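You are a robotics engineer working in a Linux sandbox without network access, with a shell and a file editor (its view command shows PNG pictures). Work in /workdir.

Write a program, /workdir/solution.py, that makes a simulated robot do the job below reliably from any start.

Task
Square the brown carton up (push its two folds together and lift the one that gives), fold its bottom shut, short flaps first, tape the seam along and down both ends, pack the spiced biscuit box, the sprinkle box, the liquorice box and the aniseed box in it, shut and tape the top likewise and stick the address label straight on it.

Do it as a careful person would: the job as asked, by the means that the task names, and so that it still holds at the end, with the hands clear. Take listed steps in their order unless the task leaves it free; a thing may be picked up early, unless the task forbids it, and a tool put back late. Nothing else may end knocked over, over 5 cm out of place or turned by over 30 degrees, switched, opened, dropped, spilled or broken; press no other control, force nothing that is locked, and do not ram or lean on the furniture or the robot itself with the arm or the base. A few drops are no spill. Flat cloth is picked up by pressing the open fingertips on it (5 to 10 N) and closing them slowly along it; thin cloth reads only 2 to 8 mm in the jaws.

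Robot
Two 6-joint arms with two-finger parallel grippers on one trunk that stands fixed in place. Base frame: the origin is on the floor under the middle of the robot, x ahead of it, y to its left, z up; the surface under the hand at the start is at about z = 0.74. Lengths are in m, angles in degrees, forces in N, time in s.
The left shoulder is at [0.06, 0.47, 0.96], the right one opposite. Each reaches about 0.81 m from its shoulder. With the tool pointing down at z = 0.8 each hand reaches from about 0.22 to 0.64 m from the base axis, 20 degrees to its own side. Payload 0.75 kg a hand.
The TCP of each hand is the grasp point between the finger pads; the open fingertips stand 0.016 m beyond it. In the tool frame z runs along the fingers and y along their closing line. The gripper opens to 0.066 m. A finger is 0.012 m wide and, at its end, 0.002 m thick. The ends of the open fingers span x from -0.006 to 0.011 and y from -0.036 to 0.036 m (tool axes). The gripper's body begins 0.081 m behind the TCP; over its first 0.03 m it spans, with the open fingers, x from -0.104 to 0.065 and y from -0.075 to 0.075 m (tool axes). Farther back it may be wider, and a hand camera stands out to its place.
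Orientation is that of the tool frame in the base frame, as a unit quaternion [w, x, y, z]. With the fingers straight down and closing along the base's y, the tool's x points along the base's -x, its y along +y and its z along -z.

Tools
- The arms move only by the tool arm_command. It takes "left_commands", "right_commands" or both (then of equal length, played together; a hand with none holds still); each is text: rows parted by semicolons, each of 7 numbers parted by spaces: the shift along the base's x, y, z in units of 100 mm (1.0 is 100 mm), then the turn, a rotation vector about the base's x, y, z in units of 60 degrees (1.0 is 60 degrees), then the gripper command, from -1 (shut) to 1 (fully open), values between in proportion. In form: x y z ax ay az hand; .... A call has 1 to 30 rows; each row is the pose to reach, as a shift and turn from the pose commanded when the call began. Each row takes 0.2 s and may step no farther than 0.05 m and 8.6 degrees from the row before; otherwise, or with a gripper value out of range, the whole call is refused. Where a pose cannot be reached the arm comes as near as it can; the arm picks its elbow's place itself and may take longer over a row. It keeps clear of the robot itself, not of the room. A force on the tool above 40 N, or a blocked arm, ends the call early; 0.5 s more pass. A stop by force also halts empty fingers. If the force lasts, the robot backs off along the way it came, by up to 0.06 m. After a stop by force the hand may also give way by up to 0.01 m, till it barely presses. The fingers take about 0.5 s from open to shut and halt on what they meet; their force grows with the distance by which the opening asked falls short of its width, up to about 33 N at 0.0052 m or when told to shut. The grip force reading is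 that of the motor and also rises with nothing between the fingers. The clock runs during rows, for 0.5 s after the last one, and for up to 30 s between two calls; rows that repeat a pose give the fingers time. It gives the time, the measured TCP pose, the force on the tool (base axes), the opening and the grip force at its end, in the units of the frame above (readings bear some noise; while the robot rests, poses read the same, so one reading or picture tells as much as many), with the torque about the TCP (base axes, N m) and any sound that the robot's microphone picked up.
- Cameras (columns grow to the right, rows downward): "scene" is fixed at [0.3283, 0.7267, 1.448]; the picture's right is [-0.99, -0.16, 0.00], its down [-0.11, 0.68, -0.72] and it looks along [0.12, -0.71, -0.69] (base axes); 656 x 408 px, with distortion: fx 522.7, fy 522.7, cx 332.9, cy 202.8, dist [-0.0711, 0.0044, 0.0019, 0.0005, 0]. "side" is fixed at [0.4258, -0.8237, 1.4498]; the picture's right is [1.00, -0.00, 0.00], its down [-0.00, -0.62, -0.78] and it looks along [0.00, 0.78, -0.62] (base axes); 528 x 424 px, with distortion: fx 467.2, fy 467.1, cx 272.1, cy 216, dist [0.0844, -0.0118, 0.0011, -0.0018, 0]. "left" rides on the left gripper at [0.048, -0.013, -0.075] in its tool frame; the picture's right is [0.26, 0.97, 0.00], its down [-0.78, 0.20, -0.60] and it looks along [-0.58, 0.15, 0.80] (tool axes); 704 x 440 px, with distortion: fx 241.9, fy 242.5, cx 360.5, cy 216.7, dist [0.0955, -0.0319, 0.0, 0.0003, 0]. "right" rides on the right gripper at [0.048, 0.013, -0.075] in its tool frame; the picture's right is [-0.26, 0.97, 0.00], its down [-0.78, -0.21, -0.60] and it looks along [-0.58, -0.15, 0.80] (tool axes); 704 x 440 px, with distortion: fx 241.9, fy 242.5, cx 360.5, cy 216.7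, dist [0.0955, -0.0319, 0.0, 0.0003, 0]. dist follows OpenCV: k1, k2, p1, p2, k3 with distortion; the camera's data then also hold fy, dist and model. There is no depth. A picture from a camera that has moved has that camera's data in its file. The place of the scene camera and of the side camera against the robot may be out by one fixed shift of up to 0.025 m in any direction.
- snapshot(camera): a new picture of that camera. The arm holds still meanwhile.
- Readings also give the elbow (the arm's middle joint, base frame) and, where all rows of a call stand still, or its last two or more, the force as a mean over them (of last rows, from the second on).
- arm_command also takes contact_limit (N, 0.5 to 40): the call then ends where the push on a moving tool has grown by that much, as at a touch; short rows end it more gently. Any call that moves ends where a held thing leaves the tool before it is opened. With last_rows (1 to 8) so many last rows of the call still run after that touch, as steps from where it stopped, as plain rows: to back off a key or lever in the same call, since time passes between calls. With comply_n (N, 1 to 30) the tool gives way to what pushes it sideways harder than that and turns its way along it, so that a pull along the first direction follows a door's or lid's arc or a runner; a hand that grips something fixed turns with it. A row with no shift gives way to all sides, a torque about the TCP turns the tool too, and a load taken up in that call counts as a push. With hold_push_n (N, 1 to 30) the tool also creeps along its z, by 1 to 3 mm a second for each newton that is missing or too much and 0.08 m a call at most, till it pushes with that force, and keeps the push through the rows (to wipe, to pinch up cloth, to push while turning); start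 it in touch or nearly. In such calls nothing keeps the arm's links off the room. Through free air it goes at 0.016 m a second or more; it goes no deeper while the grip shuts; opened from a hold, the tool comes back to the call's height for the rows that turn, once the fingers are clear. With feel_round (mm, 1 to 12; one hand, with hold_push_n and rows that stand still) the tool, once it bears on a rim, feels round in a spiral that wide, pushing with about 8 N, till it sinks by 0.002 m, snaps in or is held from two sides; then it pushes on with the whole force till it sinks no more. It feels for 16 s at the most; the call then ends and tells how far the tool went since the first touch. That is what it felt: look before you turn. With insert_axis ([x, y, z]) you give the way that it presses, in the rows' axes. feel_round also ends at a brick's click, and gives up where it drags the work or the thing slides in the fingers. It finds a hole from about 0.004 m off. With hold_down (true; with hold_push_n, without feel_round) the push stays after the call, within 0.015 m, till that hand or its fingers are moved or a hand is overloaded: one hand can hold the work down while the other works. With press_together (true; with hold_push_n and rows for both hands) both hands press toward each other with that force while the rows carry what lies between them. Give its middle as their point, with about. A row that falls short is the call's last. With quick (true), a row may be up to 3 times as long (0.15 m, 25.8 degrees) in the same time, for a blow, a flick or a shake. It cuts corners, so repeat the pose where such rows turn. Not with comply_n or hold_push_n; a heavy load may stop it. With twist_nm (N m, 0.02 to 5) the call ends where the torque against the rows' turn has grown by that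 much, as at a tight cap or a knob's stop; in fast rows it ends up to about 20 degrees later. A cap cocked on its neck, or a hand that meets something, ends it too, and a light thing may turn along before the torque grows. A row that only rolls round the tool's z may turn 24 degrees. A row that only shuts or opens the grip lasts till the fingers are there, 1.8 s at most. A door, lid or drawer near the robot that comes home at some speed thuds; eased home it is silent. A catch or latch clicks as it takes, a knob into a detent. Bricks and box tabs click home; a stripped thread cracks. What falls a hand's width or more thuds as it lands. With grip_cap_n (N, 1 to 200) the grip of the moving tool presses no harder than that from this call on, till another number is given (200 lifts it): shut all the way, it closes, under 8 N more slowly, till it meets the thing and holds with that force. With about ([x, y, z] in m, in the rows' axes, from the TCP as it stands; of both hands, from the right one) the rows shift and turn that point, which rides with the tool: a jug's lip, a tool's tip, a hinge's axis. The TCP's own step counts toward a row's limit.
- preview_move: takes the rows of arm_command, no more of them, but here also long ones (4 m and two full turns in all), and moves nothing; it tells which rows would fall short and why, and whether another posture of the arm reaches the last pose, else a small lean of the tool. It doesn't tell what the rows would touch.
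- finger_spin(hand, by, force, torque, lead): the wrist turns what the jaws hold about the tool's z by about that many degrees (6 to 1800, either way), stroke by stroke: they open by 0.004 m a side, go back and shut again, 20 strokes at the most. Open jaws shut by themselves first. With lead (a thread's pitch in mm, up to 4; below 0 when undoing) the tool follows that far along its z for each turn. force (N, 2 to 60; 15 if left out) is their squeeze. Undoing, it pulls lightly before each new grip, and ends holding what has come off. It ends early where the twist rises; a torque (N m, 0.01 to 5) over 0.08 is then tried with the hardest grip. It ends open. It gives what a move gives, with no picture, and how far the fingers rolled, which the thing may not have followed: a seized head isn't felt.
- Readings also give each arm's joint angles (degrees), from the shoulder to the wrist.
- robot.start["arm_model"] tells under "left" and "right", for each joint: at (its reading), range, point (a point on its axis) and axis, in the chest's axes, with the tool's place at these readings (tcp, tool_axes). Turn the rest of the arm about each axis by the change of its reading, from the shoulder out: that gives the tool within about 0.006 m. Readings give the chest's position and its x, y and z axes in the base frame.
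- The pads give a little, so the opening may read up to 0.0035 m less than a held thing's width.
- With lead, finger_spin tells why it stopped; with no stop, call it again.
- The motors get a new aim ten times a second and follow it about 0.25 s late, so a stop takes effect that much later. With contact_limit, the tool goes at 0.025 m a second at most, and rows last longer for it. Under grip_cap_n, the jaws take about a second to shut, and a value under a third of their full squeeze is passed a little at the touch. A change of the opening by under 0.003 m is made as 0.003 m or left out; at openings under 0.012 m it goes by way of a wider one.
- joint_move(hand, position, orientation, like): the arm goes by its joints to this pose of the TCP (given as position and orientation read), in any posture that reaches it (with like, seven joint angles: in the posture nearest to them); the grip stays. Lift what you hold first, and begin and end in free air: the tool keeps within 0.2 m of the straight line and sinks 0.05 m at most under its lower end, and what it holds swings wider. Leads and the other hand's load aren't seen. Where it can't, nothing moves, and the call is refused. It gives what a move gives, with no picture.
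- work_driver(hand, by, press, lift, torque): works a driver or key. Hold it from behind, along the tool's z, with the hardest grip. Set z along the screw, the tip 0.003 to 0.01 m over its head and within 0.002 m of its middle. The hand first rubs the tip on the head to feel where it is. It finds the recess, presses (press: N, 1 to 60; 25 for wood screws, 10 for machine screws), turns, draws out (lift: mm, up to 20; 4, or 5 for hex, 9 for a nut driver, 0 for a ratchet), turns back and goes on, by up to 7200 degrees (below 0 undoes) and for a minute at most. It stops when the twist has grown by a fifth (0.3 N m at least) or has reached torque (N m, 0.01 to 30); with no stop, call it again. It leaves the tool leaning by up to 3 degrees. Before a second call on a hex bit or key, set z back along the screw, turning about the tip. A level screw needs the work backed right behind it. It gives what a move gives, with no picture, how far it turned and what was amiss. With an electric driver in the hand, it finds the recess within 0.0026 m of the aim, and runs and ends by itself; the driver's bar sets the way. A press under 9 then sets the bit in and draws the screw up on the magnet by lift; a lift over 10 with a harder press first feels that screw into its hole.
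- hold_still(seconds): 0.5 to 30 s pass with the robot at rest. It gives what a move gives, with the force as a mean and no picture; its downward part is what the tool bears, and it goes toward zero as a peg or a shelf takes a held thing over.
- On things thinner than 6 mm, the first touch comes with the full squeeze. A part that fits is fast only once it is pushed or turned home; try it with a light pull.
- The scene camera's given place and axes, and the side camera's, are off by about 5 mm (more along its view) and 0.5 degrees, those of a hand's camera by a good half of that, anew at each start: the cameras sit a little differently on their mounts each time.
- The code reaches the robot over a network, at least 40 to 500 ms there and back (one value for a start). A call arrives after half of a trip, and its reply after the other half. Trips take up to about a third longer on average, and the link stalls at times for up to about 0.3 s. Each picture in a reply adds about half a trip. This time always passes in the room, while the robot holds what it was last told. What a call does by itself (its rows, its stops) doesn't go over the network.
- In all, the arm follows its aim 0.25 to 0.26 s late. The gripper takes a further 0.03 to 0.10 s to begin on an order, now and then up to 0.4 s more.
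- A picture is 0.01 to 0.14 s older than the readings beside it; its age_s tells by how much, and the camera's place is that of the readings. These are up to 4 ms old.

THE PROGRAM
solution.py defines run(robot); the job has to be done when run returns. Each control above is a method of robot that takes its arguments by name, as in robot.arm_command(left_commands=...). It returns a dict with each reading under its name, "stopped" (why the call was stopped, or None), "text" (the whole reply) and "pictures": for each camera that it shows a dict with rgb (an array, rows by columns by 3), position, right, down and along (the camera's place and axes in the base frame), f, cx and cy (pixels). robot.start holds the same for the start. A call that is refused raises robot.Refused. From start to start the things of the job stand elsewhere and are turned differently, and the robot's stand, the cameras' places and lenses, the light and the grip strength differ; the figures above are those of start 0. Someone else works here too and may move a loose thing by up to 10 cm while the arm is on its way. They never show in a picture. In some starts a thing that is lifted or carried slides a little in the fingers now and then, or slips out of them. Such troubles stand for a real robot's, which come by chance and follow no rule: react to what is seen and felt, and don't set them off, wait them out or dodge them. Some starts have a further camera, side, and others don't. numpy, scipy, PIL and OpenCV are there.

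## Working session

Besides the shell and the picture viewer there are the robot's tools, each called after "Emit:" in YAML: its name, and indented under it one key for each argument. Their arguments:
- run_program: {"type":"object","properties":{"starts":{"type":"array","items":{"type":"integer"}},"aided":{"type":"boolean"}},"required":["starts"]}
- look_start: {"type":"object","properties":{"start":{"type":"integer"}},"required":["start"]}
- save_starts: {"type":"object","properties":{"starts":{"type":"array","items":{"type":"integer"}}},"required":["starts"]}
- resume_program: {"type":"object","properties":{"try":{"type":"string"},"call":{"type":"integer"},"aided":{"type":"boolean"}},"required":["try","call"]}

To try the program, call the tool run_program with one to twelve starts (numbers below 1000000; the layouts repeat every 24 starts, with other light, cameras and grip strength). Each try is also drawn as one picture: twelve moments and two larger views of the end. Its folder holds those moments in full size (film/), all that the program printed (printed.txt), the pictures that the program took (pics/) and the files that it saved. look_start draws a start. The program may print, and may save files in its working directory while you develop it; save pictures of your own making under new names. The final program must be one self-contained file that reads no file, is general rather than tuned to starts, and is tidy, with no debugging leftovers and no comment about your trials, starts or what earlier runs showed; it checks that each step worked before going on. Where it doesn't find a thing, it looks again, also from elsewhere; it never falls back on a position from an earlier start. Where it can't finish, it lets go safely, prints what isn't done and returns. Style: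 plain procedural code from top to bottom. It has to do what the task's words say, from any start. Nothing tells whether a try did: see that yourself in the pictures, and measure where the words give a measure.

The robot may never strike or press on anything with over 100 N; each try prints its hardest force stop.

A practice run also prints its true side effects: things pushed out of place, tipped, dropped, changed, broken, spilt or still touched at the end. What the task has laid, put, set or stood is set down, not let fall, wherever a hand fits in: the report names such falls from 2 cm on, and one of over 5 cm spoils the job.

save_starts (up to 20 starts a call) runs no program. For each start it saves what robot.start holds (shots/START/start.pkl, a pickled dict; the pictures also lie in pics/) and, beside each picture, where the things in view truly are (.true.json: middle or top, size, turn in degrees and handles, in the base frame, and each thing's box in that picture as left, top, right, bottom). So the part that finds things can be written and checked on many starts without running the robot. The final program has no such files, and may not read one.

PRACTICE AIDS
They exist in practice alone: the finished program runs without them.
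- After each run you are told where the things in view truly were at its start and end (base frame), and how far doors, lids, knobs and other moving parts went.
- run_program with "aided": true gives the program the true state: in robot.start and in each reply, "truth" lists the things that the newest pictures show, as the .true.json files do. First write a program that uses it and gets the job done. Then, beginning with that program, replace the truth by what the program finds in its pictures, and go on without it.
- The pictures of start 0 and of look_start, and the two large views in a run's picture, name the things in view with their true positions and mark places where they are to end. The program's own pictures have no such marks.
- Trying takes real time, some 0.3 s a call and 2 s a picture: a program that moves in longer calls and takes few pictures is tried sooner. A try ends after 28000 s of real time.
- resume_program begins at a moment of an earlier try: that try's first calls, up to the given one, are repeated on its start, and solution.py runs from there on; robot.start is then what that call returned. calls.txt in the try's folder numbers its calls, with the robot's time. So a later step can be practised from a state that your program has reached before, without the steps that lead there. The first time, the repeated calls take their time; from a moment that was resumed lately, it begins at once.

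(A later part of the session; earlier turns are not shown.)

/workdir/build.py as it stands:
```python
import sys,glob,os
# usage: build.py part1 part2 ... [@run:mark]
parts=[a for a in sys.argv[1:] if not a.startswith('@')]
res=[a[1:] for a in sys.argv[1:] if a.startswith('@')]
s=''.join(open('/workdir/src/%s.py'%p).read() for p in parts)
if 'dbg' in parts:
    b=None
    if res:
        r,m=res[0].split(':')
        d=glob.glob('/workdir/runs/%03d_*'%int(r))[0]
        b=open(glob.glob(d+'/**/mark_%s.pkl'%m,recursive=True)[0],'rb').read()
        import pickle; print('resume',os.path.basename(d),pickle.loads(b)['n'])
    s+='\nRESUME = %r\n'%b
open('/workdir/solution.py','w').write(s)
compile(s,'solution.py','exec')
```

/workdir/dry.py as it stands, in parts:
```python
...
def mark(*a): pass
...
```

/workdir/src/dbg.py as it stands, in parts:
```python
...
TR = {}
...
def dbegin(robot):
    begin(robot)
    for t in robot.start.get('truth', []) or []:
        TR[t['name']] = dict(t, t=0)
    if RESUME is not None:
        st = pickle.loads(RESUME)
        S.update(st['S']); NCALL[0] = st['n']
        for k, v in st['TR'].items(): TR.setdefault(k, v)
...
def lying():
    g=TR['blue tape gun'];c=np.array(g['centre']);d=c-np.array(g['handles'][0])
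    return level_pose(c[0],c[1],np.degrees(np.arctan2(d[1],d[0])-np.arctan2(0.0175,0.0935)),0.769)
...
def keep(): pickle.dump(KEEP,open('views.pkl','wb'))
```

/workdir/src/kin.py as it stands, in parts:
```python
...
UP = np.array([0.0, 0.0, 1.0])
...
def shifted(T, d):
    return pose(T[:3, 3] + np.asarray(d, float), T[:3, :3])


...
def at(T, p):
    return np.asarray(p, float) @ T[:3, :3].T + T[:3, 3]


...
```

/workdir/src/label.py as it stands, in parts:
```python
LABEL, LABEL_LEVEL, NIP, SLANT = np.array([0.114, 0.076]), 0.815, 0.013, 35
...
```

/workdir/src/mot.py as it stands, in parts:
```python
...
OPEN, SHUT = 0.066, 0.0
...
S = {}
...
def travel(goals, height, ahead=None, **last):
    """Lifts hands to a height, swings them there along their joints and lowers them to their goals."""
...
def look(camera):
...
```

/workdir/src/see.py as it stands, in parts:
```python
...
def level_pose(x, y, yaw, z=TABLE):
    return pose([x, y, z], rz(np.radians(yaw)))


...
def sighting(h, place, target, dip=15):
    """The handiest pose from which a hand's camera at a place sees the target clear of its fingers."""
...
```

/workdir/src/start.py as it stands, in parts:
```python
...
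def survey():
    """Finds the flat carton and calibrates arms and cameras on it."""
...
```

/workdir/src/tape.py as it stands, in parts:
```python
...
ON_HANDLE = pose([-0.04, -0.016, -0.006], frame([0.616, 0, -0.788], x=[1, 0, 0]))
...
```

View /workdir/v/a.png

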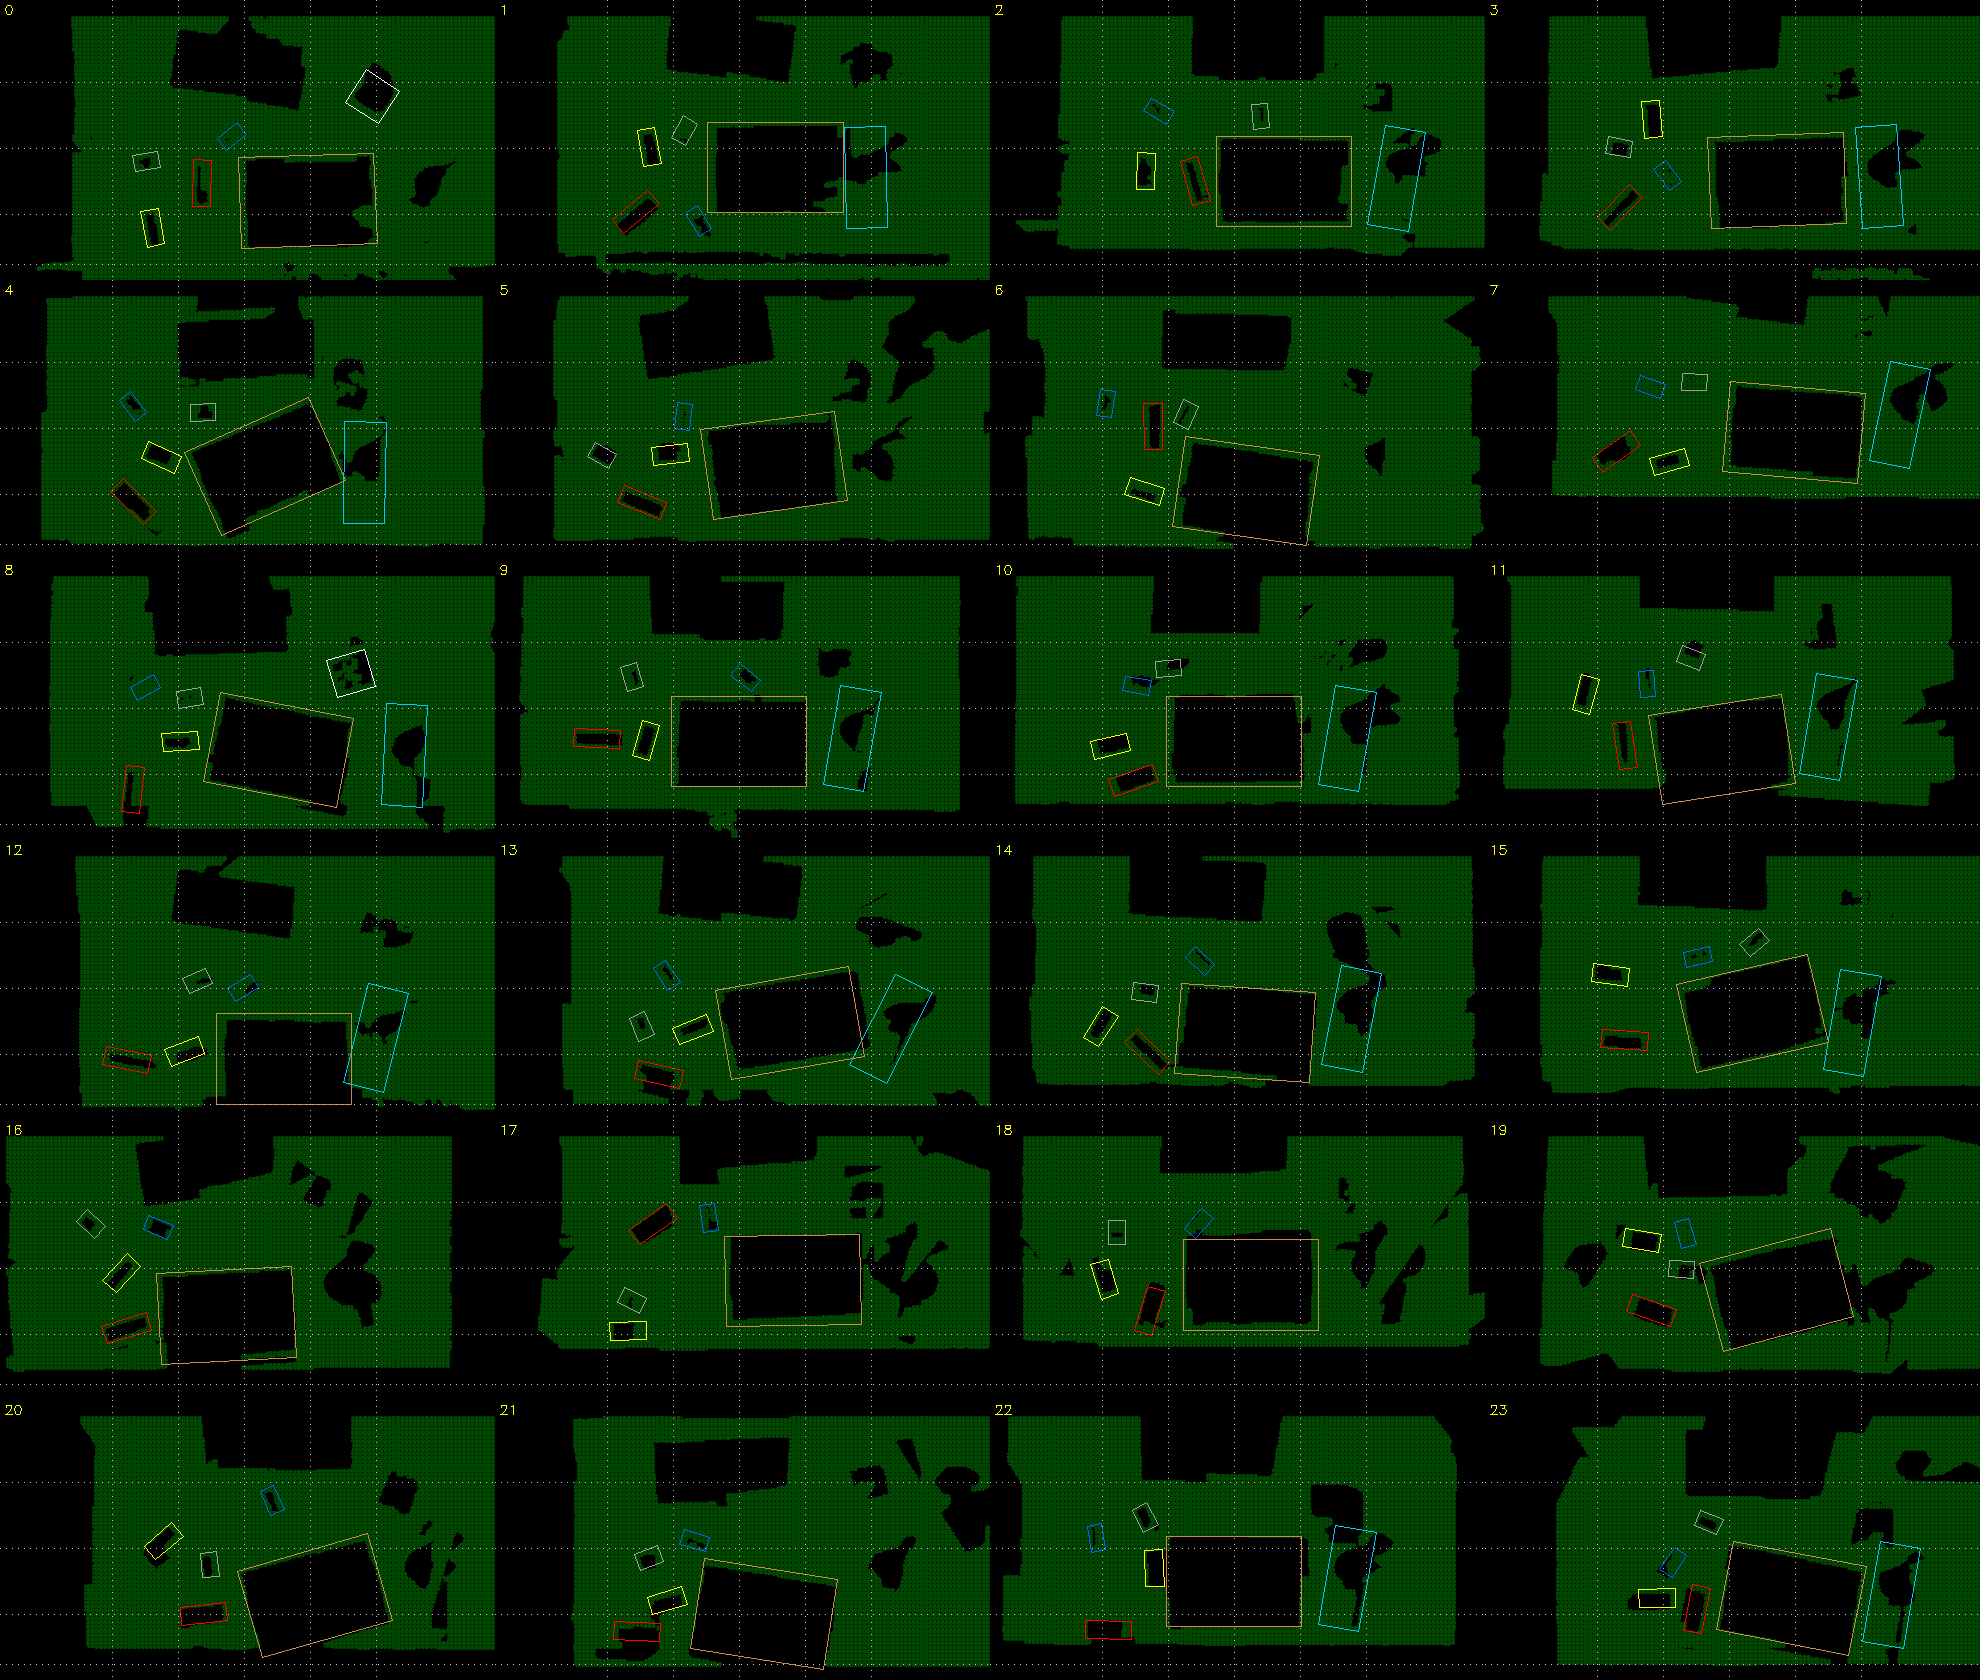

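```bash
cd /workdir; cat > src/e3.py <<'E'
def run(robot):
    dbegin(robot)
    S['tag']='survey'
    survey()
    mark('cal')
    S['tag']='over'
    travel({'left':sighting('left',[0.36,0.27,1.08],[0.47,0.27,0.74],20),'right':sighting('right',[0.4,-0.36,1.08],[0.52,-0.38,0.76],20)},1.0)
    look('left');look('right')
    S['tag']='gun'
    if 'blue tape gun' in TR:
        G=lying();H=G@ON_HANDLE
        travel({'right':shifted(H,0.12*UP)},0.95,right_grip=OPEN);look('right')
        travel({'right':sighting('right',at(G,[-0.05,0,0.24]),at(G,[-0.02,0,0]),15)},0.95);look('right')
    S['tag']='label'
    if 'address label' in TR:
        t=TR['address label'];L=level_pose(*t['centre'][:2],t['yaw']+90,LABEL_LEVEL)
        travel({'right':sighting('right',at(L,[-0.1,0,0.16]),at(L,[0,0,0]),20)},0.95);look('right')
    keep()
    print(sorted(k for k in TR if 'carton' not in k))
E
python3 build.py kin cam mot see dbg start sq stand flap turn tape pack label e3
```

```text
(no output)
```

Emit:
run_program:
  starts: [0,1,2,3,4,5,6,7,8,9,10,11]
  aided: true

```text
start 0: the program ran to its end; ended at 63 s after 37 calls; force stops 0; side effects: none; picture: runs/101_start0/film.png
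truly, at the start (base frame, m): brown carton middle [0.339, -0.108, 0.742], turned -88.0 degrees; spiced biscuit box middle [0.395, 0.128, 0.76], turned 179.0 degrees; brown carton inside top [0.294, -0.109, 0.828], turned -88.0 degrees; sprinkle box middle [0.26, 0.277, 0.76], turned -170.0 degrees; liquorice box middle [0.46, 0.296, 0.755], turned -80.0 degrees; aniseed box middle [0.536, 0.037, 0.756], turned 128.0 degrees; address label middle [0.635, -0.374, 0.815], turned -123.0 degrees; brown carton back wall middle [0.343, -0.278, 0.752], turned to 178.0 degrees (shut 90.0, open 0.0); brown carton back top flap middle [0.437, -0.276, 0.752], turned to 0.0 degrees (shut 90.0, open 0.0); brown carton front top flap middle [0.432, -0.106, 0.742], turned to 0.0 degrees (shut 90.0, open 0.0); brown carton left wall middle [0.338, -0.073, 0.749], turned to 2.0 degrees (shut 90.0, open 0.0); brown carton right wall middle [0.344, -0.313, 0.745], turned to 2.0 degrees (shut 90.0, open 0.0); brown carton left top flap middle [0.428, -0.071, 0.749], turned to 0.0 degrees (shut 90.0, open 0.0); brown carton right top flap middle [0.434, -0.311, 0.745], turned to -0.0 degrees (shut 90.0, open 0.0); brown carton back bottom flap middle [0.249, -0.28, 0.752], turned to 0.0 degrees (shut 90.0, open 0.0); brown carton front bottom flap middle [0.245, -0.111, 0.742], turned to 0.0 degrees (shut 90.0, open 0.0)
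truly, at the end (base frame, m): brown carton middle [0.339, -0.108, 0.742], turned -88.0 degrees; spiced biscuit box middle [0.395, 0.128, 0.76], turned 179.0 degrees; brown carton inside top [0.294, -0.109, 0.828], turned -88.0 degrees; sprinkle box middle [0.26, 0.277, 0.76], turned -170.0 degrees; liquorice box middle [0.46, 0.296, 0.755], turned -80.0 degrees; aniseed box middle [0.536, 0.037, 0.756], turned 128.0 degrees; address label middle [0.635, -0.374, 0.815], turned -123.0 degrees; label feeder middle [0.657, -0.388, 0.777], turned -123.0 degrees; brown carton right top flap middle [0.434, -0.311, 0.745], turned to -0.0 degrees (shut 90.0, open 0.0); brown carton back top flap middle [0.437, -0.276, 0.752], turned to 0.0 degrees (shut 90.0, open 0.0); brown carton right wall middle [0.344, -0.313, 0.745], turned to 2.0 degrees (shut 90.0, open 0.0); brown carton back wall middle [0.343, -0.278, 0.752], turned to 178.0 degrees (shut 90.0, open 0.0); blue tape gun middle [0.357, -0.54, 0.769], turned -20.0 degrees; brown carton front top flap middle [0.432, -0.106, 0.742], turned to 0.0 degrees (shut 90.0, open 0.0); brown carton left top flap middle [0.428, -0.071, 0.749], turned to 0.0 degrees (shut 90.0, open 0.0); brown carton right bottom flap middle [0.254, -0.315, 0.745], turned to -0.0 degrees (shut 90.0, open 0.0)
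truly, parts that move: brown carton back wall turns from 90 (shut) to 0 (open) degrees: 178 at the start, 178 to 178 on the way, 178 at the end; brown carton back top flap turns from 90 (shut) to 0 (open) degrees: 0 at the start, 0 to 0 on the way, 0 at the end; brown carton front top flap turns from 90 (shut) to 0 (open) degrees: 0 at the start, 0 to 0 on the way, 0 at the end; brown carton left wall turns from 90 (shut) to 0 (open) degrees: 2 at the start, 2 to 2 on the way, 2 at the end; brown carton right wall turns from 90 (shut) to 0 (open) degrees: 2 at the start, 2 to 2 on the way, 2 at the end; brown carton left top flap turns from 90 (shut) to 0 (open) degrees: 0 at the start, 0 to 0 on the way, 0 at the end; brown carton right top flap turns from 90 (shut) to 0 (open) degrees: -0 at the start, -0 to -0 on the way, -0 at the end; brown carton back bottom flap turns from 90 (shut) to 0 (open) degrees: 0 at the start, 0 to 0 on the way, 0 at the end
[ 0.34  -0.107  3.   ] [132, 117, 105, 216, 149, 137, 127, 141, 147, 121, 122, 126, 133, 132, 121, 145, 131, 129] {'left': array([-0.7, -0.3,  0.3,  1.3,  1.3, -1.9,  2.7,  0.6,  0.5]), 'right': array([ 1.9, -0.1, -0. , -5. , -0.9,  2.1, -2.2, -0.1, -0.3])}
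MARK cal 28 t=49
['address label', 'aniseed box', 'blue tape gun', 'label feeder', 'leaflet', 'liquorice box', 'spiced biscuit box', 'sprinkle box']

start 1: the program ran to its end; ended at 65 s after 38 calls; force stops 0; side effects: none; picture: runs/101_start1/film.png
truly, at the start (base frame, m): brown carton middle [0.443, -0.025, 0.742], turned -90.0 degrees; spiced biscuit box middle [0.308, 0.314, 0.76], turned -50.0 degrees; brown carton inside top [0.398, -0.026, 0.828], turned -90.0 degrees; sprinkle box middle [0.504, 0.273, 0.76], turned -170.0 degrees; liquorice box middle [0.554, 0.166, 0.755], turned -30.0 degrees; aniseed box middle [0.28, 0.123, 0.756], turned 32.0 degrees; address label middle [0.705, -0.366, 0.815], turned -78.0 degrees; brown carton front bottom flap middle [0.349, -0.026, 0.742], turned to 0.0 degrees (shut 90.0, open 0.0); brown carton back bottom flap middle [0.35, -0.196, 0.752], turned to 0.0 degrees (shut 90.0, open 0.0); brown carton left bottom flap middle [0.353, 0.009, 0.749], turned to 0.0 degrees (shut 90.0, open 0.0); brown carton back wall middle [0.444, -0.195, 0.752], turned to 178.0 degrees (shut 90.0, open 0.0); brown carton left wall middle [0.442, 0.01, 0.749], turned to 2.0 degrees (shut 90.0, open 0.0); brown carton front top flap middle [0.537, -0.025, 0.742], turned to 0.0 degrees (shut 90.0, open 0.0); brown carton back top flap middle [0.538, -0.194, 0.752], turned to 0.0 degrees (shut 90.0, open 0.0); brown carton left top flap middle [0.532, 0.011, 0.749], turned to 0.0 degrees (shut 90.0, open 0.0); blue tape gun middle [0.412, -0.384, 0.769], turned 1.0 degrees
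truly, at the end (base frame, m): brown carton middle [0.443, -0.025, 0.742], turned -90.0 degrees; spiced biscuit box middle [0.308, 0.314, 0.76], turned -50.0 degrees; brown carton inside top [0.398, -0.026, 0.828], turned -90.0 degrees; sprinkle box middle [0.504, 0.273, 0.76], turned -170.0 degrees; liquorice box middle [0.554, 0.166, 0.755], turned -30.0 degrees; aniseed box middle [0.28, 0.123, 0.756], turned 32.0 degrees; address label middle [0.705, -0.366, 0.815], turned -78.0 degrees; label feeder middle [0.731, -0.361, 0.777], turned -78.0 degrees; brown carton right top flap middle [0.534, -0.23, 0.745], turned to -0.0 degrees (shut 90.0, open 0.0); brown carton back top flap middle [0.538, -0.194, 0.752], turned to 0.0 degrees (shut 90.0, open 0.0); blue tape gun middle [0.412, -0.384, 0.769], turned 1.0 degrees; brown carton back wall middle [0.444, -0.195, 0.752], turned to 178.0 degrees (shut 90.0, open 0.0); brown carton left bottom flap middle [0.353, 0.009, 0.749], turned to 0.0 degrees (shut 90.0, open 0.0); brown carton left wall middle [0.442, 0.01, 0.749], turned to 2.0 degrees (shut 90.0, open 0.0); brown carton left top flap middle [0.532, 0.011, 0.749], turned to 0.0 degrees (shut 90.0, open 0.0); brown carton back bottom flap middle [0.35, -0.196, 0.752], turned to 0.0 degrees (shut 90.0, open 0.0)
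truly, parts that move: brown carton front bottom flap turns from 90 (shut) to 0 (open) degrees: 0 at the start, 0 to 0 on the way, 0 at the end; brown carton back bottom flap turns from 90 (shut) to 0 (open) degrees: 0 at the start, 0 to 0 on the way, 0 at the end; brown carton left bottom flap turns from 90 (shut) to 0 (open) degrees: 0 at the start, 0 to 0 on the way, 0 at the end; brown carton back wall turns from 90 (shut) to 0 (open) degrees: 178 at the start, 178 to 178 on the way, 178 at the end; brown carton left wall turns from 90 (shut) to 0 (open) degrees: 2 at the start, 2 to 2 on the way, 2 at the end; brown carton front top flap turns from 90 (shut) to 0 (open) degrees: 0 at the start, 0 to 0 on the way, 0 at the end; brown carton back top flap turns from 90 (shut) to 0 (open) degrees: 0 at the start, 0 to 0 on the way, 0 at the end; brown carton left top flap turns from 90 (shut) to 0 (open) degrees: 0 at the start, 0 to 0 on the way, 0 at the end
[ 0.436 -0.031  3.   ] [208, 173, 194, 165, 128, 146, 121, 165, 160, 125, 108, 135, 147, 155, 111, 116, 148, 144] {'left': array([ 1.2,  0.2, -0.3, -3.3, -0.1, -2.5,  0.8, -2.8,  0.2]), 'right': array([-0.2,  0. ,  0.3, -0.4,  2.7, -0.2,  7.5,  3.6,  0.3])}
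MARK cal 29 t=52
['address label', 'aniseed box', 'blue tape gun', 'label feeder', 'liquorice box', 'spiced biscuit box', 'sprinkle box']

start 2: the program ran to its end; ended at 73 s after 37 calls; force stops 0; side effects: none; picture: runs/101_start2/film.png
truly, at the start (base frame, m): brown carton middle [0.4, -0.065, 0.742], turned -90.0 degrees; spiced biscuit box middle [0.401, 0.118, 0.76], turned 16.0 degrees; brown carton inside top [0.355, -0.065, 0.828], turned -90.0 degrees; sprinkle box middle [0.431, 0.268, 0.76], turned 179.0 degrees; liquorice box middle [0.598, -0.08, 0.755], turned -176.0 degrees; aniseed box middle [0.613, 0.228, 0.756], turned -121.0 degrees; address label middle [0.615, -0.42, 0.815], turned -90.0 degrees; brown carton front bottom flap middle [0.306, -0.065, 0.742], turned to 0.0 degrees (shut 90.0, open 0.0); brown carton back bottom flap middle [0.306, -0.235, 0.752], turned to 0.0 degrees (shut 90.0, open 0.0); brown carton left bottom flap middle [0.31, -0.03, 0.749], turned to 0.0 degrees (shut 90.0, open 0.0); brown carton back wall middle [0.4, -0.235, 0.752], turned to 178.0 degrees (shut 90.0, open 0.0); brown carton left wall middle [0.4, -0.03, 0.749], turned to 2.0 degrees (shut 90.0, open 0.0); brown carton right bottom flap middle [0.31, -0.27, 0.745], turned to -0.0 degrees (shut 90.0, open 0.0); brown carton right wall middle [0.4, -0.27, 0.745], turned to 2.0 degrees (shut 90.0, open 0.0); brown carton front top flap middle [0.494, -0.065, 0.742], turned to 0.0 degrees (shut 90.0, open 0.0); brown carton back top flap middle [0.494, -0.235, 0.752], turned to 0.0 degrees (shut 90.0, open 0.0)
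truly, at the end (base frame, m): brown carton middle [0.4, -0.065, 0.742], turned -90.0 degrees; spiced biscuit box middle [0.401, 0.118, 0.76], turned 16.0 degrees; brown carton inside top [0.355, -0.065, 0.828], turned -90.0 degrees; sprinkle box middle [0.431, 0.268, 0.76], turned 179.0 degrees; liquorice box middle [0.598, -0.08, 0.755], turned -176.0 degrees; aniseed box middle [0.613, 0.228, 0.756], turned -121.0 degrees; address label middle [0.615, -0.42, 0.815], turned -90.0 degrees; label feeder middle [0.641, -0.42, 0.777], turned -90.0 degrees; blue tape gun middle [0.409, -0.493, 0.769], turned -10.0 degrees; brown carton right top flap middle [0.49, -0.27, 0.745], turned to -0.0 degrees (shut 90.0, open 0.0); brown carton back top flap middle [0.494, -0.235, 0.752], turned to 0.0 degrees (shut 90.0, open 0.0); brown carton right wall middle [0.4, -0.27, 0.745], turned to 2.0 degrees (shut 90.0, open 0.0); brown carton back wall middle [0.4, -0.235, 0.752], turned to 178.0 degrees (shut 90.0, open 0.0); brown carton right bottom flap middle [0.31, -0.27, 0.745], turned to -0.0 degrees (shut 90.0, open 0.0); brown carton back bottom flap middle [0.306, -0.235, 0.752], turned to 0.0 degrees (shut 90.0, open 0.0); brown carton left wall middle [0.4, -0.03, 0.749], turned to 2.0 degrees (shut 90.0, open 0.0)
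truly, parts that move: brown carton front bottom flap turns from 90 (shut) to 0 (open) degrees: 0 at the start, 0 to 0 on the way, 0 at the end; brown carton back bottom flap turns from 90 (shut) to 0 (open) degrees: 0 at the start, 0 to 0 on the way, 0 at the end; brown carton left bottom flap turns from 90 (shut) to 0 (open) degrees: 0 at the start, 0 to 0 on the way, 0 at the end; brown carton back wall turns from 90 (shut) to 0 (open) degrees: 178 at the start, 178 to 178 on the way, 178 at the end; brown carton left wall turns from 90 (shut) to 0 (open) degrees: 2 at the start, 2 to 2 on the way, 2 at the end; brown carton right bottom flap turns from 90 (shut) to 0 (open) degrees: -0 at the start, -0 to -0 on the way, -0 at the end; brown carton right wall turns from 90 (shut) to 0 (open) degrees: 2 at the start, 2 to 2 on the way, 2 at the end; brown carton front top flap turns from 90 (shut) to 0 (open) degrees: 0 at the start, 0 to 0 on the way, 0 at the end
[ 0.392 -0.063  0.   ] [216, 139, 121, 203, 162, 184, 178, 135, 162, 190, 133, 132, 110, 167, 132, 141, 152, 116] {'left': array([-0.3,  0. , -0.7,  1.5, -0.6,  2.4, -4.3,  0.2, -0. ]), 'right': array([ 0.4,  0.1, -0.3, -1.8, -0.2, -3.3, -3.6,  3.1, -0.3])}
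MARK cal 28 t=56
['address label', 'aniseed box', 'blue tape gun', 'label feeder', 'liquorice box', 'spiced biscuit box', 'sprinkle box']

start 3: the program ran to its end; ended at 70 s after 38 calls; force stops 0; side effects: none; picture: runs/101_start3/film.png
truly, at the start (base frame, m): brown carton middle [0.4, -0.06, 0.742], turned -88.0 degrees; spiced biscuit box middle [0.321, 0.332, 0.76], turned 136.0 degrees; brown carton inside top [0.355, -0.062, 0.828], turned -88.0 degrees; sprinkle box middle [0.588, 0.234, 0.76], turned -176.0 degrees; liquorice box middle [0.504, 0.333, 0.755], turned 80.0 degrees; aniseed box middle [0.418, 0.187, 0.756], turned 37.0 degrees; address label middle [0.663, -0.327, 0.815], turned -79.0 degrees; brown carton left bottom flap middle [0.308, -0.029, 0.749], turned to 0.0 degrees (shut 90.0, open 0.0); brown carton front bottom flap middle [0.306, -0.064, 0.742], turned to 0.0 degrees (shut 90.0, open 0.0); brown carton left wall middle [0.398, -0.025, 0.749], turned to 2.0 degrees (shut 90.0, open 0.0); brown carton back bottom flap middle [0.312, -0.234, 0.752], turned to 0.0 degrees (shut 90.0, open 0.0); brown carton back wall middle [0.406, -0.23, 0.752], turned to 178.0 degrees (shut 90.0, open 0.0); brown carton left top flap middle [0.488, -0.022, 0.749], turned to 0.0 degrees (shut 90.0, open 0.0); brown carton front top flap middle [0.493, -0.057, 0.742], turned to 0.0 degrees (shut 90.0, open 0.0); brown carton back top flap middle [0.5, -0.226, 0.752], turned to 0.0 degrees (shut 90.0, open 0.0)
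truly, at the end (base frame, m): brown carton middle [0.4, -0.06, 0.742], turned -88.0 degrees; spiced biscuit box middle [0.321, 0.332, 0.76], turned 136.0 degrees; brown carton inside top [0.355, -0.062, 0.828], turned -88.0 degrees; sprinkle box middle [0.588, 0.234, 0.76], turned -176.0 degrees; liquorice box middle [0.504, 0.333, 0.755], turned 80.0 degrees; aniseed box middle [0.418, 0.187, 0.756], turned 37.0 degrees; address label middle [0.663, -0.327, 0.815], turned -79.0 degrees; label feeder middle [0.689, -0.322, 0.777], turned -79.0 degrees; brown carton right top flap middle [0.497, -0.262, 0.745], turned to -0.0 degrees (shut 90.0, open 0.0); brown carton back top flap middle [0.5, -0.226, 0.752], turned to 0.0 degrees (shut 90.0, open 0.0); blue tape gun middle [0.414, -0.456, 0.769], turned 4.0 degrees; brown carton back wall middle [0.406, -0.23, 0.752], turned to 178.0 degrees (shut 90.0, open 0.0); brown carton back bottom flap middle [0.312, -0.234, 0.752], turned to 0.0 degrees (shut 90.0, open 0.0); brown carton front top flap middle [0.493, -0.057, 0.742], turned to 0.0 degrees (shut 90.0, open 0.0); brown carton left wall middle [0.398, -0.025, 0.749], turned to 2.0 degrees (shut 90.0, open 0.0); brown carton left bottom flap middle [0.308, -0.029, 0.749], turned to 0.0 degrees (shut 90.0, open 0.0)
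truly, parts that move: brown carton left bottom flap turns from 90 (shut) to 0 (open) degrees: 0 at the start, 0 to 0 on the way, 0 at the end; brown carton front bottom flap turns from 90 (shut) to 0 (open) degrees: 0 at the start, 0 to 0 on the way, 0 at the end; brown carton left wall turns from 90 (shut) to 0 (open) degrees: 2 at the start, 2 to 2 on the way, 2 at the end; brown carton back bottom flap turns from 90 (shut) to 0 (open) degrees: 0 at the start, 0 to 0 on the way, 0 at the end; brown carton back wall turns from 90 (shut) to 0 (open) degrees: 178 at the start, 178 to 178 on the way, 178 at the end; brown carton left top flap turns from 90 (shut) to 0 (open) degrees: 0 at the start, 0 to 0 on the way, 0 at the end; brown carton front top flap turns from 90 (shut) to 0 (open) degrees: 0 at the start, 0 to 0 on the way, 0 at the end; brown carton back top flap turns from 90 (shut) to 0 (open) degrees: 0 at the start, 0 to 0 on the way, 0 at the end
[ 0.388 -0.067  3.   ] [172, 139, 127, 216, 166, 140, 143, 178, 137, 140, 141, 147, 132, 142, 103, 158, 139, 105] {'left': array([ 0.2,  0.3, -0.7,  0.3, -1.2,  2. , -4.2, -0. ,  0.4]), 'right': array([ 0.3,  0.1, -0.2, -1.9,  1.6,  2.5,  2.2,  5.2, -0.2])}
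MARK cal 28 t=50
['address label', 'aniseed box', 'blue tape gun', 'label feeder', 'leaflet', 'liquorice box', 'spiced biscuit box', 'sprinkle box']

start 4: the program crashed; ended at 46 s after 27 calls; force stops 0; side effects: none; picture: runs/101_start4/film.png
truly, at the start (base frame, m): brown carton middle [0.35, 0.015, 0.742], turned -66.0 degrees; spiced biscuit box middle [0.279, 0.335, 0.76], turned 45.0 degrees; brown carton inside top [0.309, -0.003, 0.828], turned -66.0 degrees; sprinkle box middle [0.412, 0.25, 0.76], turned 66.0 degrees; liquorice box middle [0.548, 0.125, 0.755], turned 92.0 degrees; aniseed box middle [0.567, 0.337, 0.756], turned -142.0 degrees; address label middle [0.588, -0.298, 0.815], turned -98.0 degrees; brown carton back bottom flap middle [0.332, -0.178, 0.752], turned to 0.0 degrees (shut 90.0, open 0.0); brown carton back wall middle [0.418, -0.141, 0.752], turned to 178.0 degrees (shut 90.0, open 0.0); brown carton front bottom flap middle [0.264, -0.023, 0.742], turned to 0.0 degrees (shut 90.0, open 0.0); brown carton left bottom flap middle [0.254, 0.011, 0.749], turned to 0.0 degrees (shut 90.0, open 0.0); brown carton left wall middle [0.336, 0.047, 0.749], turned to 2.0 degrees (shut 90.0, open 0.0); brown carton back top flap middle [0.504, -0.103, 0.752], turned to 0.0 degrees (shut 90.0, open 0.0); brown carton front top flap middle [0.436, 0.052, 0.742], turned to 0.0 degrees (shut 90.0, open 0.0); brown carton left top flap middle [0.419, 0.083, 0.749], turned to 0.0 degrees (shut 90.0, open 0.0); blue tape gun middle [0.366, -0.365, 0.769], turned -1.0 degrees
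truly, at the end (base frame, m): brown carton middle [0.35, 0.015, 0.742], turned -66.0 degrees; spiced biscuit box middle [0.279, 0.335, 0.76], turned 45.0 degrees; brown carton inside top [0.309, -0.003, 0.828], turned -66.0 degrees; sprinkle box middle [0.412, 0.25, 0.76], turned 66.0 degrees; liquorice box middle [0.548, 0.125, 0.755], turned 92.0 degrees; aniseed box middle [0.567, 0.337, 0.756], turned -142.0 degrees; address label middle [0.588, -0.298, 0.815], turned -98.0 degrees; blue tape gun middle [0.366, -0.365, 0.769], turned -1.0 degrees; brown carton right bottom flap middle [0.35, -0.209, 0.745], turned to -0.0 degrees (shut 90.0, open 0.0); brown carton back bottom flap middle [0.332, -0.178, 0.752], turned to 0.0 degrees (shut 90.0, open 0.0); brown carton right wall middle [0.432, -0.173, 0.745], turned to 2.0 degrees (shut 90.0, open 0.0); brown carton back wall middle [0.418, -0.141, 0.752], turned to 178.0 degrees (shut 90.0, open 0.0); brown carton left top flap middle [0.419, 0.083, 0.749], turned to 0.0 degrees (shut 90.0, open 0.0); brown carton front top flap middle [0.436, 0.052, 0.742], turned to 0.0 degrees (shut 90.0, open 0.0); brown carton left wall middle [0.336, 0.047, 0.749], turned to 2.0 degrees (shut 90.0, open 0.0); brown carton right top flap middle [0.515, -0.137, 0.745], turned to -0.0 degrees (shut 90.0, open 0.0)
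truly, parts that move: brown carton back bottom flap turns from 90 (shut) to 0 (open) degrees: 0 at the start, 0 to 0 on the way, 0 at the end; brown carton back wall turns from 90 (shut) to 0 (open) degrees: 178 at the start, 178 to 178 on the way, 178 at the end; brown carton front bottom flap turns from 90 (shut) to 0 (open) degrees: 0 at the start, 0 to 0 on the way, 0 at the end; brown carton left bottom flap turns from 90 (shut) to 0 (open) degrees: 0 at the start, 0 to 0 on the way, 0 at the end; brown carton left wall turns from 90 (shut) to 0 (open) degrees: 2 at the start, 2 to 2 on the way, 2 at the end; brown carton back top flap turns from 90 (shut) to 0 (open) degrees: 0 at the start, 0 to 0 on the way, 0 at the end; brown carton front top flap turns from 90 (shut) to 0 (open) degrees: 0 at the start, 0 to 0 on the way, 0 at the end; brown carton left top flap turns from 90 (shut) to 0 (open) degrees: 0 at the start, 0 to 0 on the way, 0 at the end
[ 0.349  0.014 24.   ] [183, 131, 130, 203, 152, 180, 172, 160, 155, 137, 113, 130, 146, 154, 133, 133, 123, 170] {'left': array([-0.4,  0.4, -0.7, -0.1, -0.7, -0.2, -9. , -3.3,  0. ]), 'right': array([ 0.1, -0. ,  0.1, -0.7,  1.8, -3.4,  5.2,  3.5,  0.1])}
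Traceback (most recent call last):
  File "solution.py", line 1262, in run
    survey()
    ~~~~~~^^
  File "solution.py", line 763, in survey
    travel(REST, 0.92)
    ~~~~~~^^^^^^^^^^^^
  File "solution.py", line 371, in travel
    raise RuntimeError('a place is out of reach of the %s arm' % h)
RuntimeError: a place is out of reach of the left arm

start 5: the program ran to its end; ended at 67 s after 37 calls; force stops 0; side effects: none; picture: runs/101_start5/film.png
truly, at the start (base frame, m): brown carton middle [0.377, -0.022, 0.742], turned -82.0 degrees; spiced biscuit box middle [0.276, 0.294, 0.76], turned -112.0 degrees; brown carton inside top [0.332, -0.028, 0.828], turned -82.0 degrees; sprinkle box middle [0.422, 0.207, 0.76], turned 96.0 degrees; liquorice box middle [0.418, 0.416, 0.755], turned 61.0 degrees; aniseed box middle [0.536, 0.168, 0.756], turned 174.0 degrees; address label middle [0.596, -0.334, 0.815], turned -103.0 degrees; brown carton back wall middle [0.401, -0.19, 0.752], turned to 178.0 degrees (shut 90.0, open 0.0); brown carton right wall middle [0.406, -0.225, 0.745], turned to 2.0 degrees (shut 90.0, open 0.0); brown carton back top flap middle [0.494, -0.177, 0.752], turned to 0.0 degrees (shut 90.0, open 0.0); brown carton back bottom flap middle [0.308, -0.203, 0.752], turned to 0.0 degrees (shut 90.0, open 0.0); brown carton right top flap middle [0.495, -0.212, 0.745], turned to -0.0 degrees (shut 90.0, open 0.0); brown carton right bottom flap middle [0.317, -0.237, 0.745], turned to -0.0 degrees (shut 90.0, open 0.0); brown carton left wall middle [0.372, 0.013, 0.749], turned to 2.0 degrees (shut 90.0, open 0.0); brown carton front top flap middle [0.469, -0.008, 0.742], turned to 0.0 degrees (shut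 90.0, open 0.0); brown carton front bottom flap middle [0.284, -0.035, 0.742], turned to 0.0 degrees (shut 90.0, open 0.0)
truly, at the end (base frame, m): brown carton middle [0.377, -0.022, 0.742], turned -82.0 degrees; spiced biscuit box middle [0.276, 0.294, 0.76], turned -112.0 degrees; brown carton inside top [0.332, -0.028, 0.828], turned -82.0 degrees; sprinkle box middle [0.422, 0.207, 0.76], turned 96.0 degrees; liquorice box middle [0.418, 0.416, 0.755], turned 61.0 degrees; aniseed box middle [0.536, 0.168, 0.756], turned 174.0 degrees; address label middle [0.596, -0.334, 0.815], turned -103.0 degrees; label feeder middle [0.621, -0.34, 0.777], turned -103.0 degrees; brown carton right top flap middle [0.495, -0.212, 0.745], turned to -0.0 degrees (shut 90.0, open 0.0); blue tape gun middle [0.373, -0.407, 0.769], turned -3.0 degrees; brown carton back top flap middle [0.494, -0.177, 0.752], turned to 0.0 degrees (shut 90.0, open 0.0); brown carton right wall middle [0.406, -0.225, 0.745], turned to 2.0 degrees (shut 90.0, open 0.0); brown carton back wall middle [0.401, -0.19, 0.752], turned to 178.0 degrees (shut 90.0, open 0.0); brown carton right bottom flap middle [0.317, -0.237, 0.745], turned to -0.0 degrees (shut 90.0, open 0.0); brown carton back bottom flap middle [0.308, -0.203, 0.752], turned to 0.0 degrees (shut 90.0, open 0.0); brown carton left top flap middle [0.461, 0.026, 0.749], turned to 0.0 degrees (shut 90.0, open 0.0)
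truly, parts that move: brown carton back wall turns from 90 (shut) to 0 (open) degrees: 178 at the start, 178 to 178 on the way, 178 at the end; brown carton right wall turns from 90 (shut) to 0 (open) degrees: 2 at the start, 2 to 2 on the way, 2 at the end; brown carton back top flap turns from 90 (shut) to 0 (open) degrees: 0 at the start, 0 to 0 on the way, 0 at the end; brown carton back bottom flap turns from 90 (shut) to 0 (open) degrees: 0 at the start, 0 to 0 on the way, 0 at the end; brown carton right top flap turns from 90 (shut) to 0 (open) degrees: -0 at the start, -0 to -0 on the way, -0 at the end; brown carton right bottom flap turns from 90 (shut) to 0 (open) degrees: -0 at the start, -0 to -0 on the way, -0 at the end; brown carton left wall turns from 90 (shut) to 0 (open) degrees: 2 at the start, 2 to 2 on the way, 2 at the end; brown carton front top flap turns from 90 (shut) to 0 (open) degrees: 0 at the start, 0 to 0 on the way, 0 at the end
[ 0.379 -0.028  9.   ] [151, 138, 120, 149, 180, 106, 155, 152, 147, 102, 119, 165, 132, 148, 144, 108, 139, 183] {'left': array([ 0.3,  0.3, -0.3, -1. ,  2.1, -0.4,  6.6, -1. ,  0.3]), 'right': array([ 0.8, -0.1,  0.3, -4.5,  1.4, -3.3,  3.1,  5.3,  0.1])}
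MARK cal 28 t=53
['address label', 'aniseed box', 'blue tape gun', 'label feeder', 'leaflet', 'liquorice box', 'spiced biscuit box', 'sprinkle box']

start 6: the program ran to its end; ended at 57 s after 36 calls; force stops 0; side effects: none; picture: runs/101_start6/film.png
truly, at the start (base frame, m): brown carton middle [0.322, 0.048, 0.742], turned -98.0 degrees; spiced biscuit box middle [0.506, 0.245, 0.76], turned -179.0 degrees; brown carton inside top [0.278, 0.055, 0.828], turned -98.0 degrees; sprinkle box middle [0.309, 0.271, 0.76], turned 72.0 degrees; liquorice box middle [0.542, 0.146, 0.755], turned 156.0 degrees; aniseed box middle [0.576, 0.388, 0.756], turned -8.0 degrees; address label middle [0.606, -0.348, 0.815], turned -110.0 degrees; brown carton back wall middle [0.297, -0.12, 0.752], turned to 178.0 degrees (shut 90.0, open 0.0); brown carton back bottom flap middle [0.204, -0.106, 0.752], turned to 0.0 degrees (shut 90.0, open 0.0); brown carton left wall middle [0.327, 0.083, 0.749], turned to 2.0 degrees (shut 90.0, open 0.0); brown carton right wall middle [0.292, -0.155, 0.745], turned to 2.0 degrees (shut 90.0, open 0.0); brown carton front bottom flap middle [0.229, 0.062, 0.742], turned to 0.0 degrees (shut 90.0, open 0.0); brown carton back top flap middle [0.39, -0.134, 0.752], turned to 0.0 degrees (shut 90.0, open 0.0); brown carton left bottom flap middle [0.238, 0.096, 0.749], turned to 0.0 degrees (shut 90.0, open 0.0); brown carton front top flap middle [0.415, 0.034, 0.742], turned to 0.0 degrees (shut 90.0, open 0.0); brown carton left top flap middle [0.416, 0.07, 0.749], turned to 0.0 degrees (shut 90.0, open 0.0)
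truly, at the end (base frame, m): brown carton middle [0.322, 0.048, 0.742], turned -98.0 degrees; spiced biscuit box middle [0.506, 0.245, 0.76], turned -179.0 degrees; brown carton inside top [0.278, 0.055, 0.828], turned -98.0 degrees; sprinkle box middle [0.309, 0.271, 0.76], turned 72.0 degrees; liquorice box middle [0.542, 0.146, 0.755], turned 156.0 degrees; aniseed box middle [0.576, 0.388, 0.756], turned -8.0 degrees; address label middle [0.606, -0.348, 0.815], turned -110.0 degrees; label feeder middle [0.63, -0.357, 0.777], turned -110.0 degrees; blue tape gun middle [0.377, -0.416, 0.769], turned -1.0 degrees; brown carton right top flap middle [0.381, -0.168, 0.745], turned to -0.0 degrees (shut 90.0, open 0.0); brown carton back top flap middle [0.39, -0.134, 0.752], turned to 0.0 degrees (shut 90.0, open 0.0); brown carton left wall middle [0.327, 0.083, 0.749], turned to 2.0 degrees (shut 90.0, open 0.0); brown carton left top flap middle [0.416, 0.07, 0.749], turned to 0.0 degrees (shut 90.0, open 0.0); brown carton left bottom flap middle [0.238, 0.096, 0.749], turned to 0.0 degrees (shut 90.0, open 0.0); brown carton front top flap middle [0.415, 0.034, 0.742], turned to 0.0 degrees (shut 90.0, open 0.0); brown carton right wall middle [0.292, -0.155, 0.745], turned to 2.0 degrees (shut 90.0, open 0.0)
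truly, parts that move: brown carton back wall turns from 90 (shut) to 0 (open) degrees: 178 at the start, 178 to 178 on the way, 178 at the end; brown carton back bottom flap turns from 90 (shut) to 0 (open) degrees: 0 at the start, 0 to 0 on the way, 0 at the end; brown carton left wall turns from 90 (shut) to 0 (open) degrees: 2 at the start, 2 to 2 on the way, 2 at the end; brown carton right wall turns from 90 (shut) to 0 (open) degrees: 2 at the start, 2 to 2 on the way, 2 at the end; brown carton front bottom flap turns from 90 (shut) to 0 (open) degrees: 0 at the start, 0 to 0 on the way, 0 at the end; brown carton back top flap turns from 90 (shut) to 0 (open) degrees: 0 at the start, 0 to 0 on the way, 0 at the end; brown carton left bottom flap turns from 90 (shut) to 0 (open) degrees: 0 at the start, 0 to 0 on the way, 0 at the end; brown carton front top flap turns from 90 (shut) to 0 (open) degrees: 0 at the start, 0 to 0 on the way, 0 at the end
[ 0.313  0.053 -6.   ] [177, 126, 135, 54, 134, 112, 133, 104, 110, 135, 101, 90, 87, 89, 101, 120, 86, 123] {'left': array([-0.1, -0.2,  0. ,  0.5, -1.3,  1.1, -4.4, -1.2,  0.3]), 'right': array([ 0.8,  0.4, -0.3, -1.9,  1.3,  3.4,  3.7,  0.8,  0.1])}
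MARK cal 27 t=44
['address label', 'aniseed box', 'blue tape gun', 'label feeder', 'leaflet', 'liquorice box', 'spiced biscuit box', 'sprinkle box']

start 7: the program crashed; ended at 15 s after 10 calls; force stops 0; side effects: none; picture: runs/101_start7/film.png
truly, at the start (base frame, m): brown carton middle [0.496, -0.112, 0.742], turned -95.0 degrees; spiced biscuit box middle [0.43, 0.342, 0.76], turned -55.0 degrees; brown carton inside top [0.452, -0.108, 0.828], turned -95.0 degrees; sprinkle box middle [0.399, 0.182, 0.76], turned -74.0 degrees; liquorice box middle [0.64, 0.105, 0.755], turned -92.0 degrees; aniseed box middle [0.625, 0.239, 0.756], turned 71.0 degrees; address label middle [0.771, -0.378, 0.815], turned -94.0 degrees; brown carton back bottom flap middle [0.388, -0.273, 0.752], turned to 0.0 degrees (shut 90.0, open 0.0); brown carton front bottom flap middle [0.403, -0.104, 0.742], turned to 0.0 degrees (shut 90.0, open 0.0); brown carton left bottom flap middle [0.409, -0.069, 0.749], turned to 0.0 degrees (shut 90.0, open 0.0); brown carton back wall middle [0.481, -0.281, 0.752], turned to 178.0 degrees (shut 90.0, open 0.0); brown carton left wall middle [0.499, -0.077, 0.749], turned to 2.0 degrees (shut 90.0, open 0.0); brown carton back top flap middle [0.575, -0.289, 0.752], turned to 0.0 degrees (shut 90.0, open 0.0); brown carton front top flap middle [0.59, -0.12, 0.742], turned to 0.0 degrees (shut 90.0, open 0.0); brown carton left top flap middle [0.589, -0.085, 0.749], turned to 0.0 degrees (shut 90.0, open 0.0); blue tape gun middle [0.541, -0.518, 0.769], turned -12.0 degrees
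truly, at the end (base frame, m): brown carton middle [0.496, -0.112, 0.742], turned -95.0 degrees; spiced biscuit box middle [0.43, 0.342, 0.76], turned -55.0 degrees; brown carton inside top [0.452, -0.108, 0.828], turned -95.0 degrees; sprinkle box middle [0.399, 0.182, 0.76], turned -74.0 degrees; liquorice box middle [0.64, 0.105, 0.755], turned -92.0 degrees; aniseed box middle [0.625, 0.239, 0.756], turned 71.0 degrees; address label middle [0.771, -0.378, 0.815], turned -94.0 degrees; brown carton right bottom flap middle [0.389, -0.308, 0.745], turned to -0.0 degrees (shut 90.0, open 0.0); brown carton back bottom flap middle [0.388, -0.273, 0.752], turned to 0.0 degrees (shut 90.0, open 0.0); brown carton right wall middle [0.478, -0.316, 0.745], turned to 2.0 degrees (shut 90.0, open 0.0); brown carton left wall middle [0.499, -0.077, 0.749], turned to 2.0 degrees (shut 90.0, open 0.0); brown carton left bottom flap middle [0.409, -0.069, 0.749], turned to 0.0 degrees (shut 90.0, open 0.0); brown carton back wall middle [0.481, -0.281, 0.752], turned to 178.0 degrees (shut 90.0, open 0.0); brown carton front bottom flap middle [0.403, -0.104, 0.742], turned to 0.0 degrees (shut 90.0, open 0.0); brown carton left top flap middle [0.589, -0.085, 0.749], turned to 0.0 degrees (shut 90.0, open 0.0); blue tape gun middle [0.541, -0.518, 0.769], turned -12.0 degrees
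truly, parts that move: brown carton back bottom flap turns from 90 (shut) to 0 (open) degrees: 0 at the start, 0 to 0 on the way, 0 at the end; brown carton front bottom flap turns from 90 (shut) to 0 (open) degrees: 0 at the start, 0 to 0 on the way, 0 at the end; brown carton left bottom flap turns from 90 (shut) to 0 (open) degrees: 0 at the start, 0 to 0 on the way, 0 at the end; brown carton back wall turns from 90 (shut) to 0 (open) degrees: 178 at the start, 178 to 178 on the way, 178 at the end; brown carton left wall turns from 90 (shut) to 0 (open) degrees: 2 at the start, 2 to 2 on the way, 2 at the end; brown carton back top flap turns from 90 (shut) to 0 (open) degrees: 0 at the start, 0 to 0 on the way, 0 at the end; brown carton front top flap turns from 90 (shut) to 0 (open) degrees: 0 at the start, 0 to 0 on the way, 0 at the end; brown carton left top flap turns from 90 (shut) to 0 (open) degrees: 0 at the start, 0 to 0 on the way, 0 at the end
  TEXT 10 right hand out of reach, approached as far as the arm can: row 10 (row 10: the arm would meet the robot's body; short by 0.012 m and 3.0 degrees)
Traceback (most recent call last):
  File "solution.py", line 1262, in run
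    survey()
    ~~~~~~^^
  File "solution.py", line 753, in survey
    travel({'left': left, 'right': right}, 0.92)
    ~~~~~~^^^^^^^^^^^^^^^^^^^^^^^^^^^^^^^^^^^^^^
  File "solution.py", line 378, in travel
    go(up, *swing(ends, height), dict(goals, step=0.025, **last), rest=1)
    ~~^^^^^^^^^^^^^^^^^^^^^^^^^^^^^^^^^^^^^^^^^^^^^^^^^^^^^^^^^^^^^^^^^^^
  File "solution.py", line 301, in go
    raise RuntimeError('a move was cut short: %s' % (S['read']['stopped'] or 'out of reach'))
RuntimeError: a move was cut short: out of reach

start 8: the program ran to its end; ended at 68 s after 38 calls; force stops 0; side effects: none; picture: runs/101_start8/film.png
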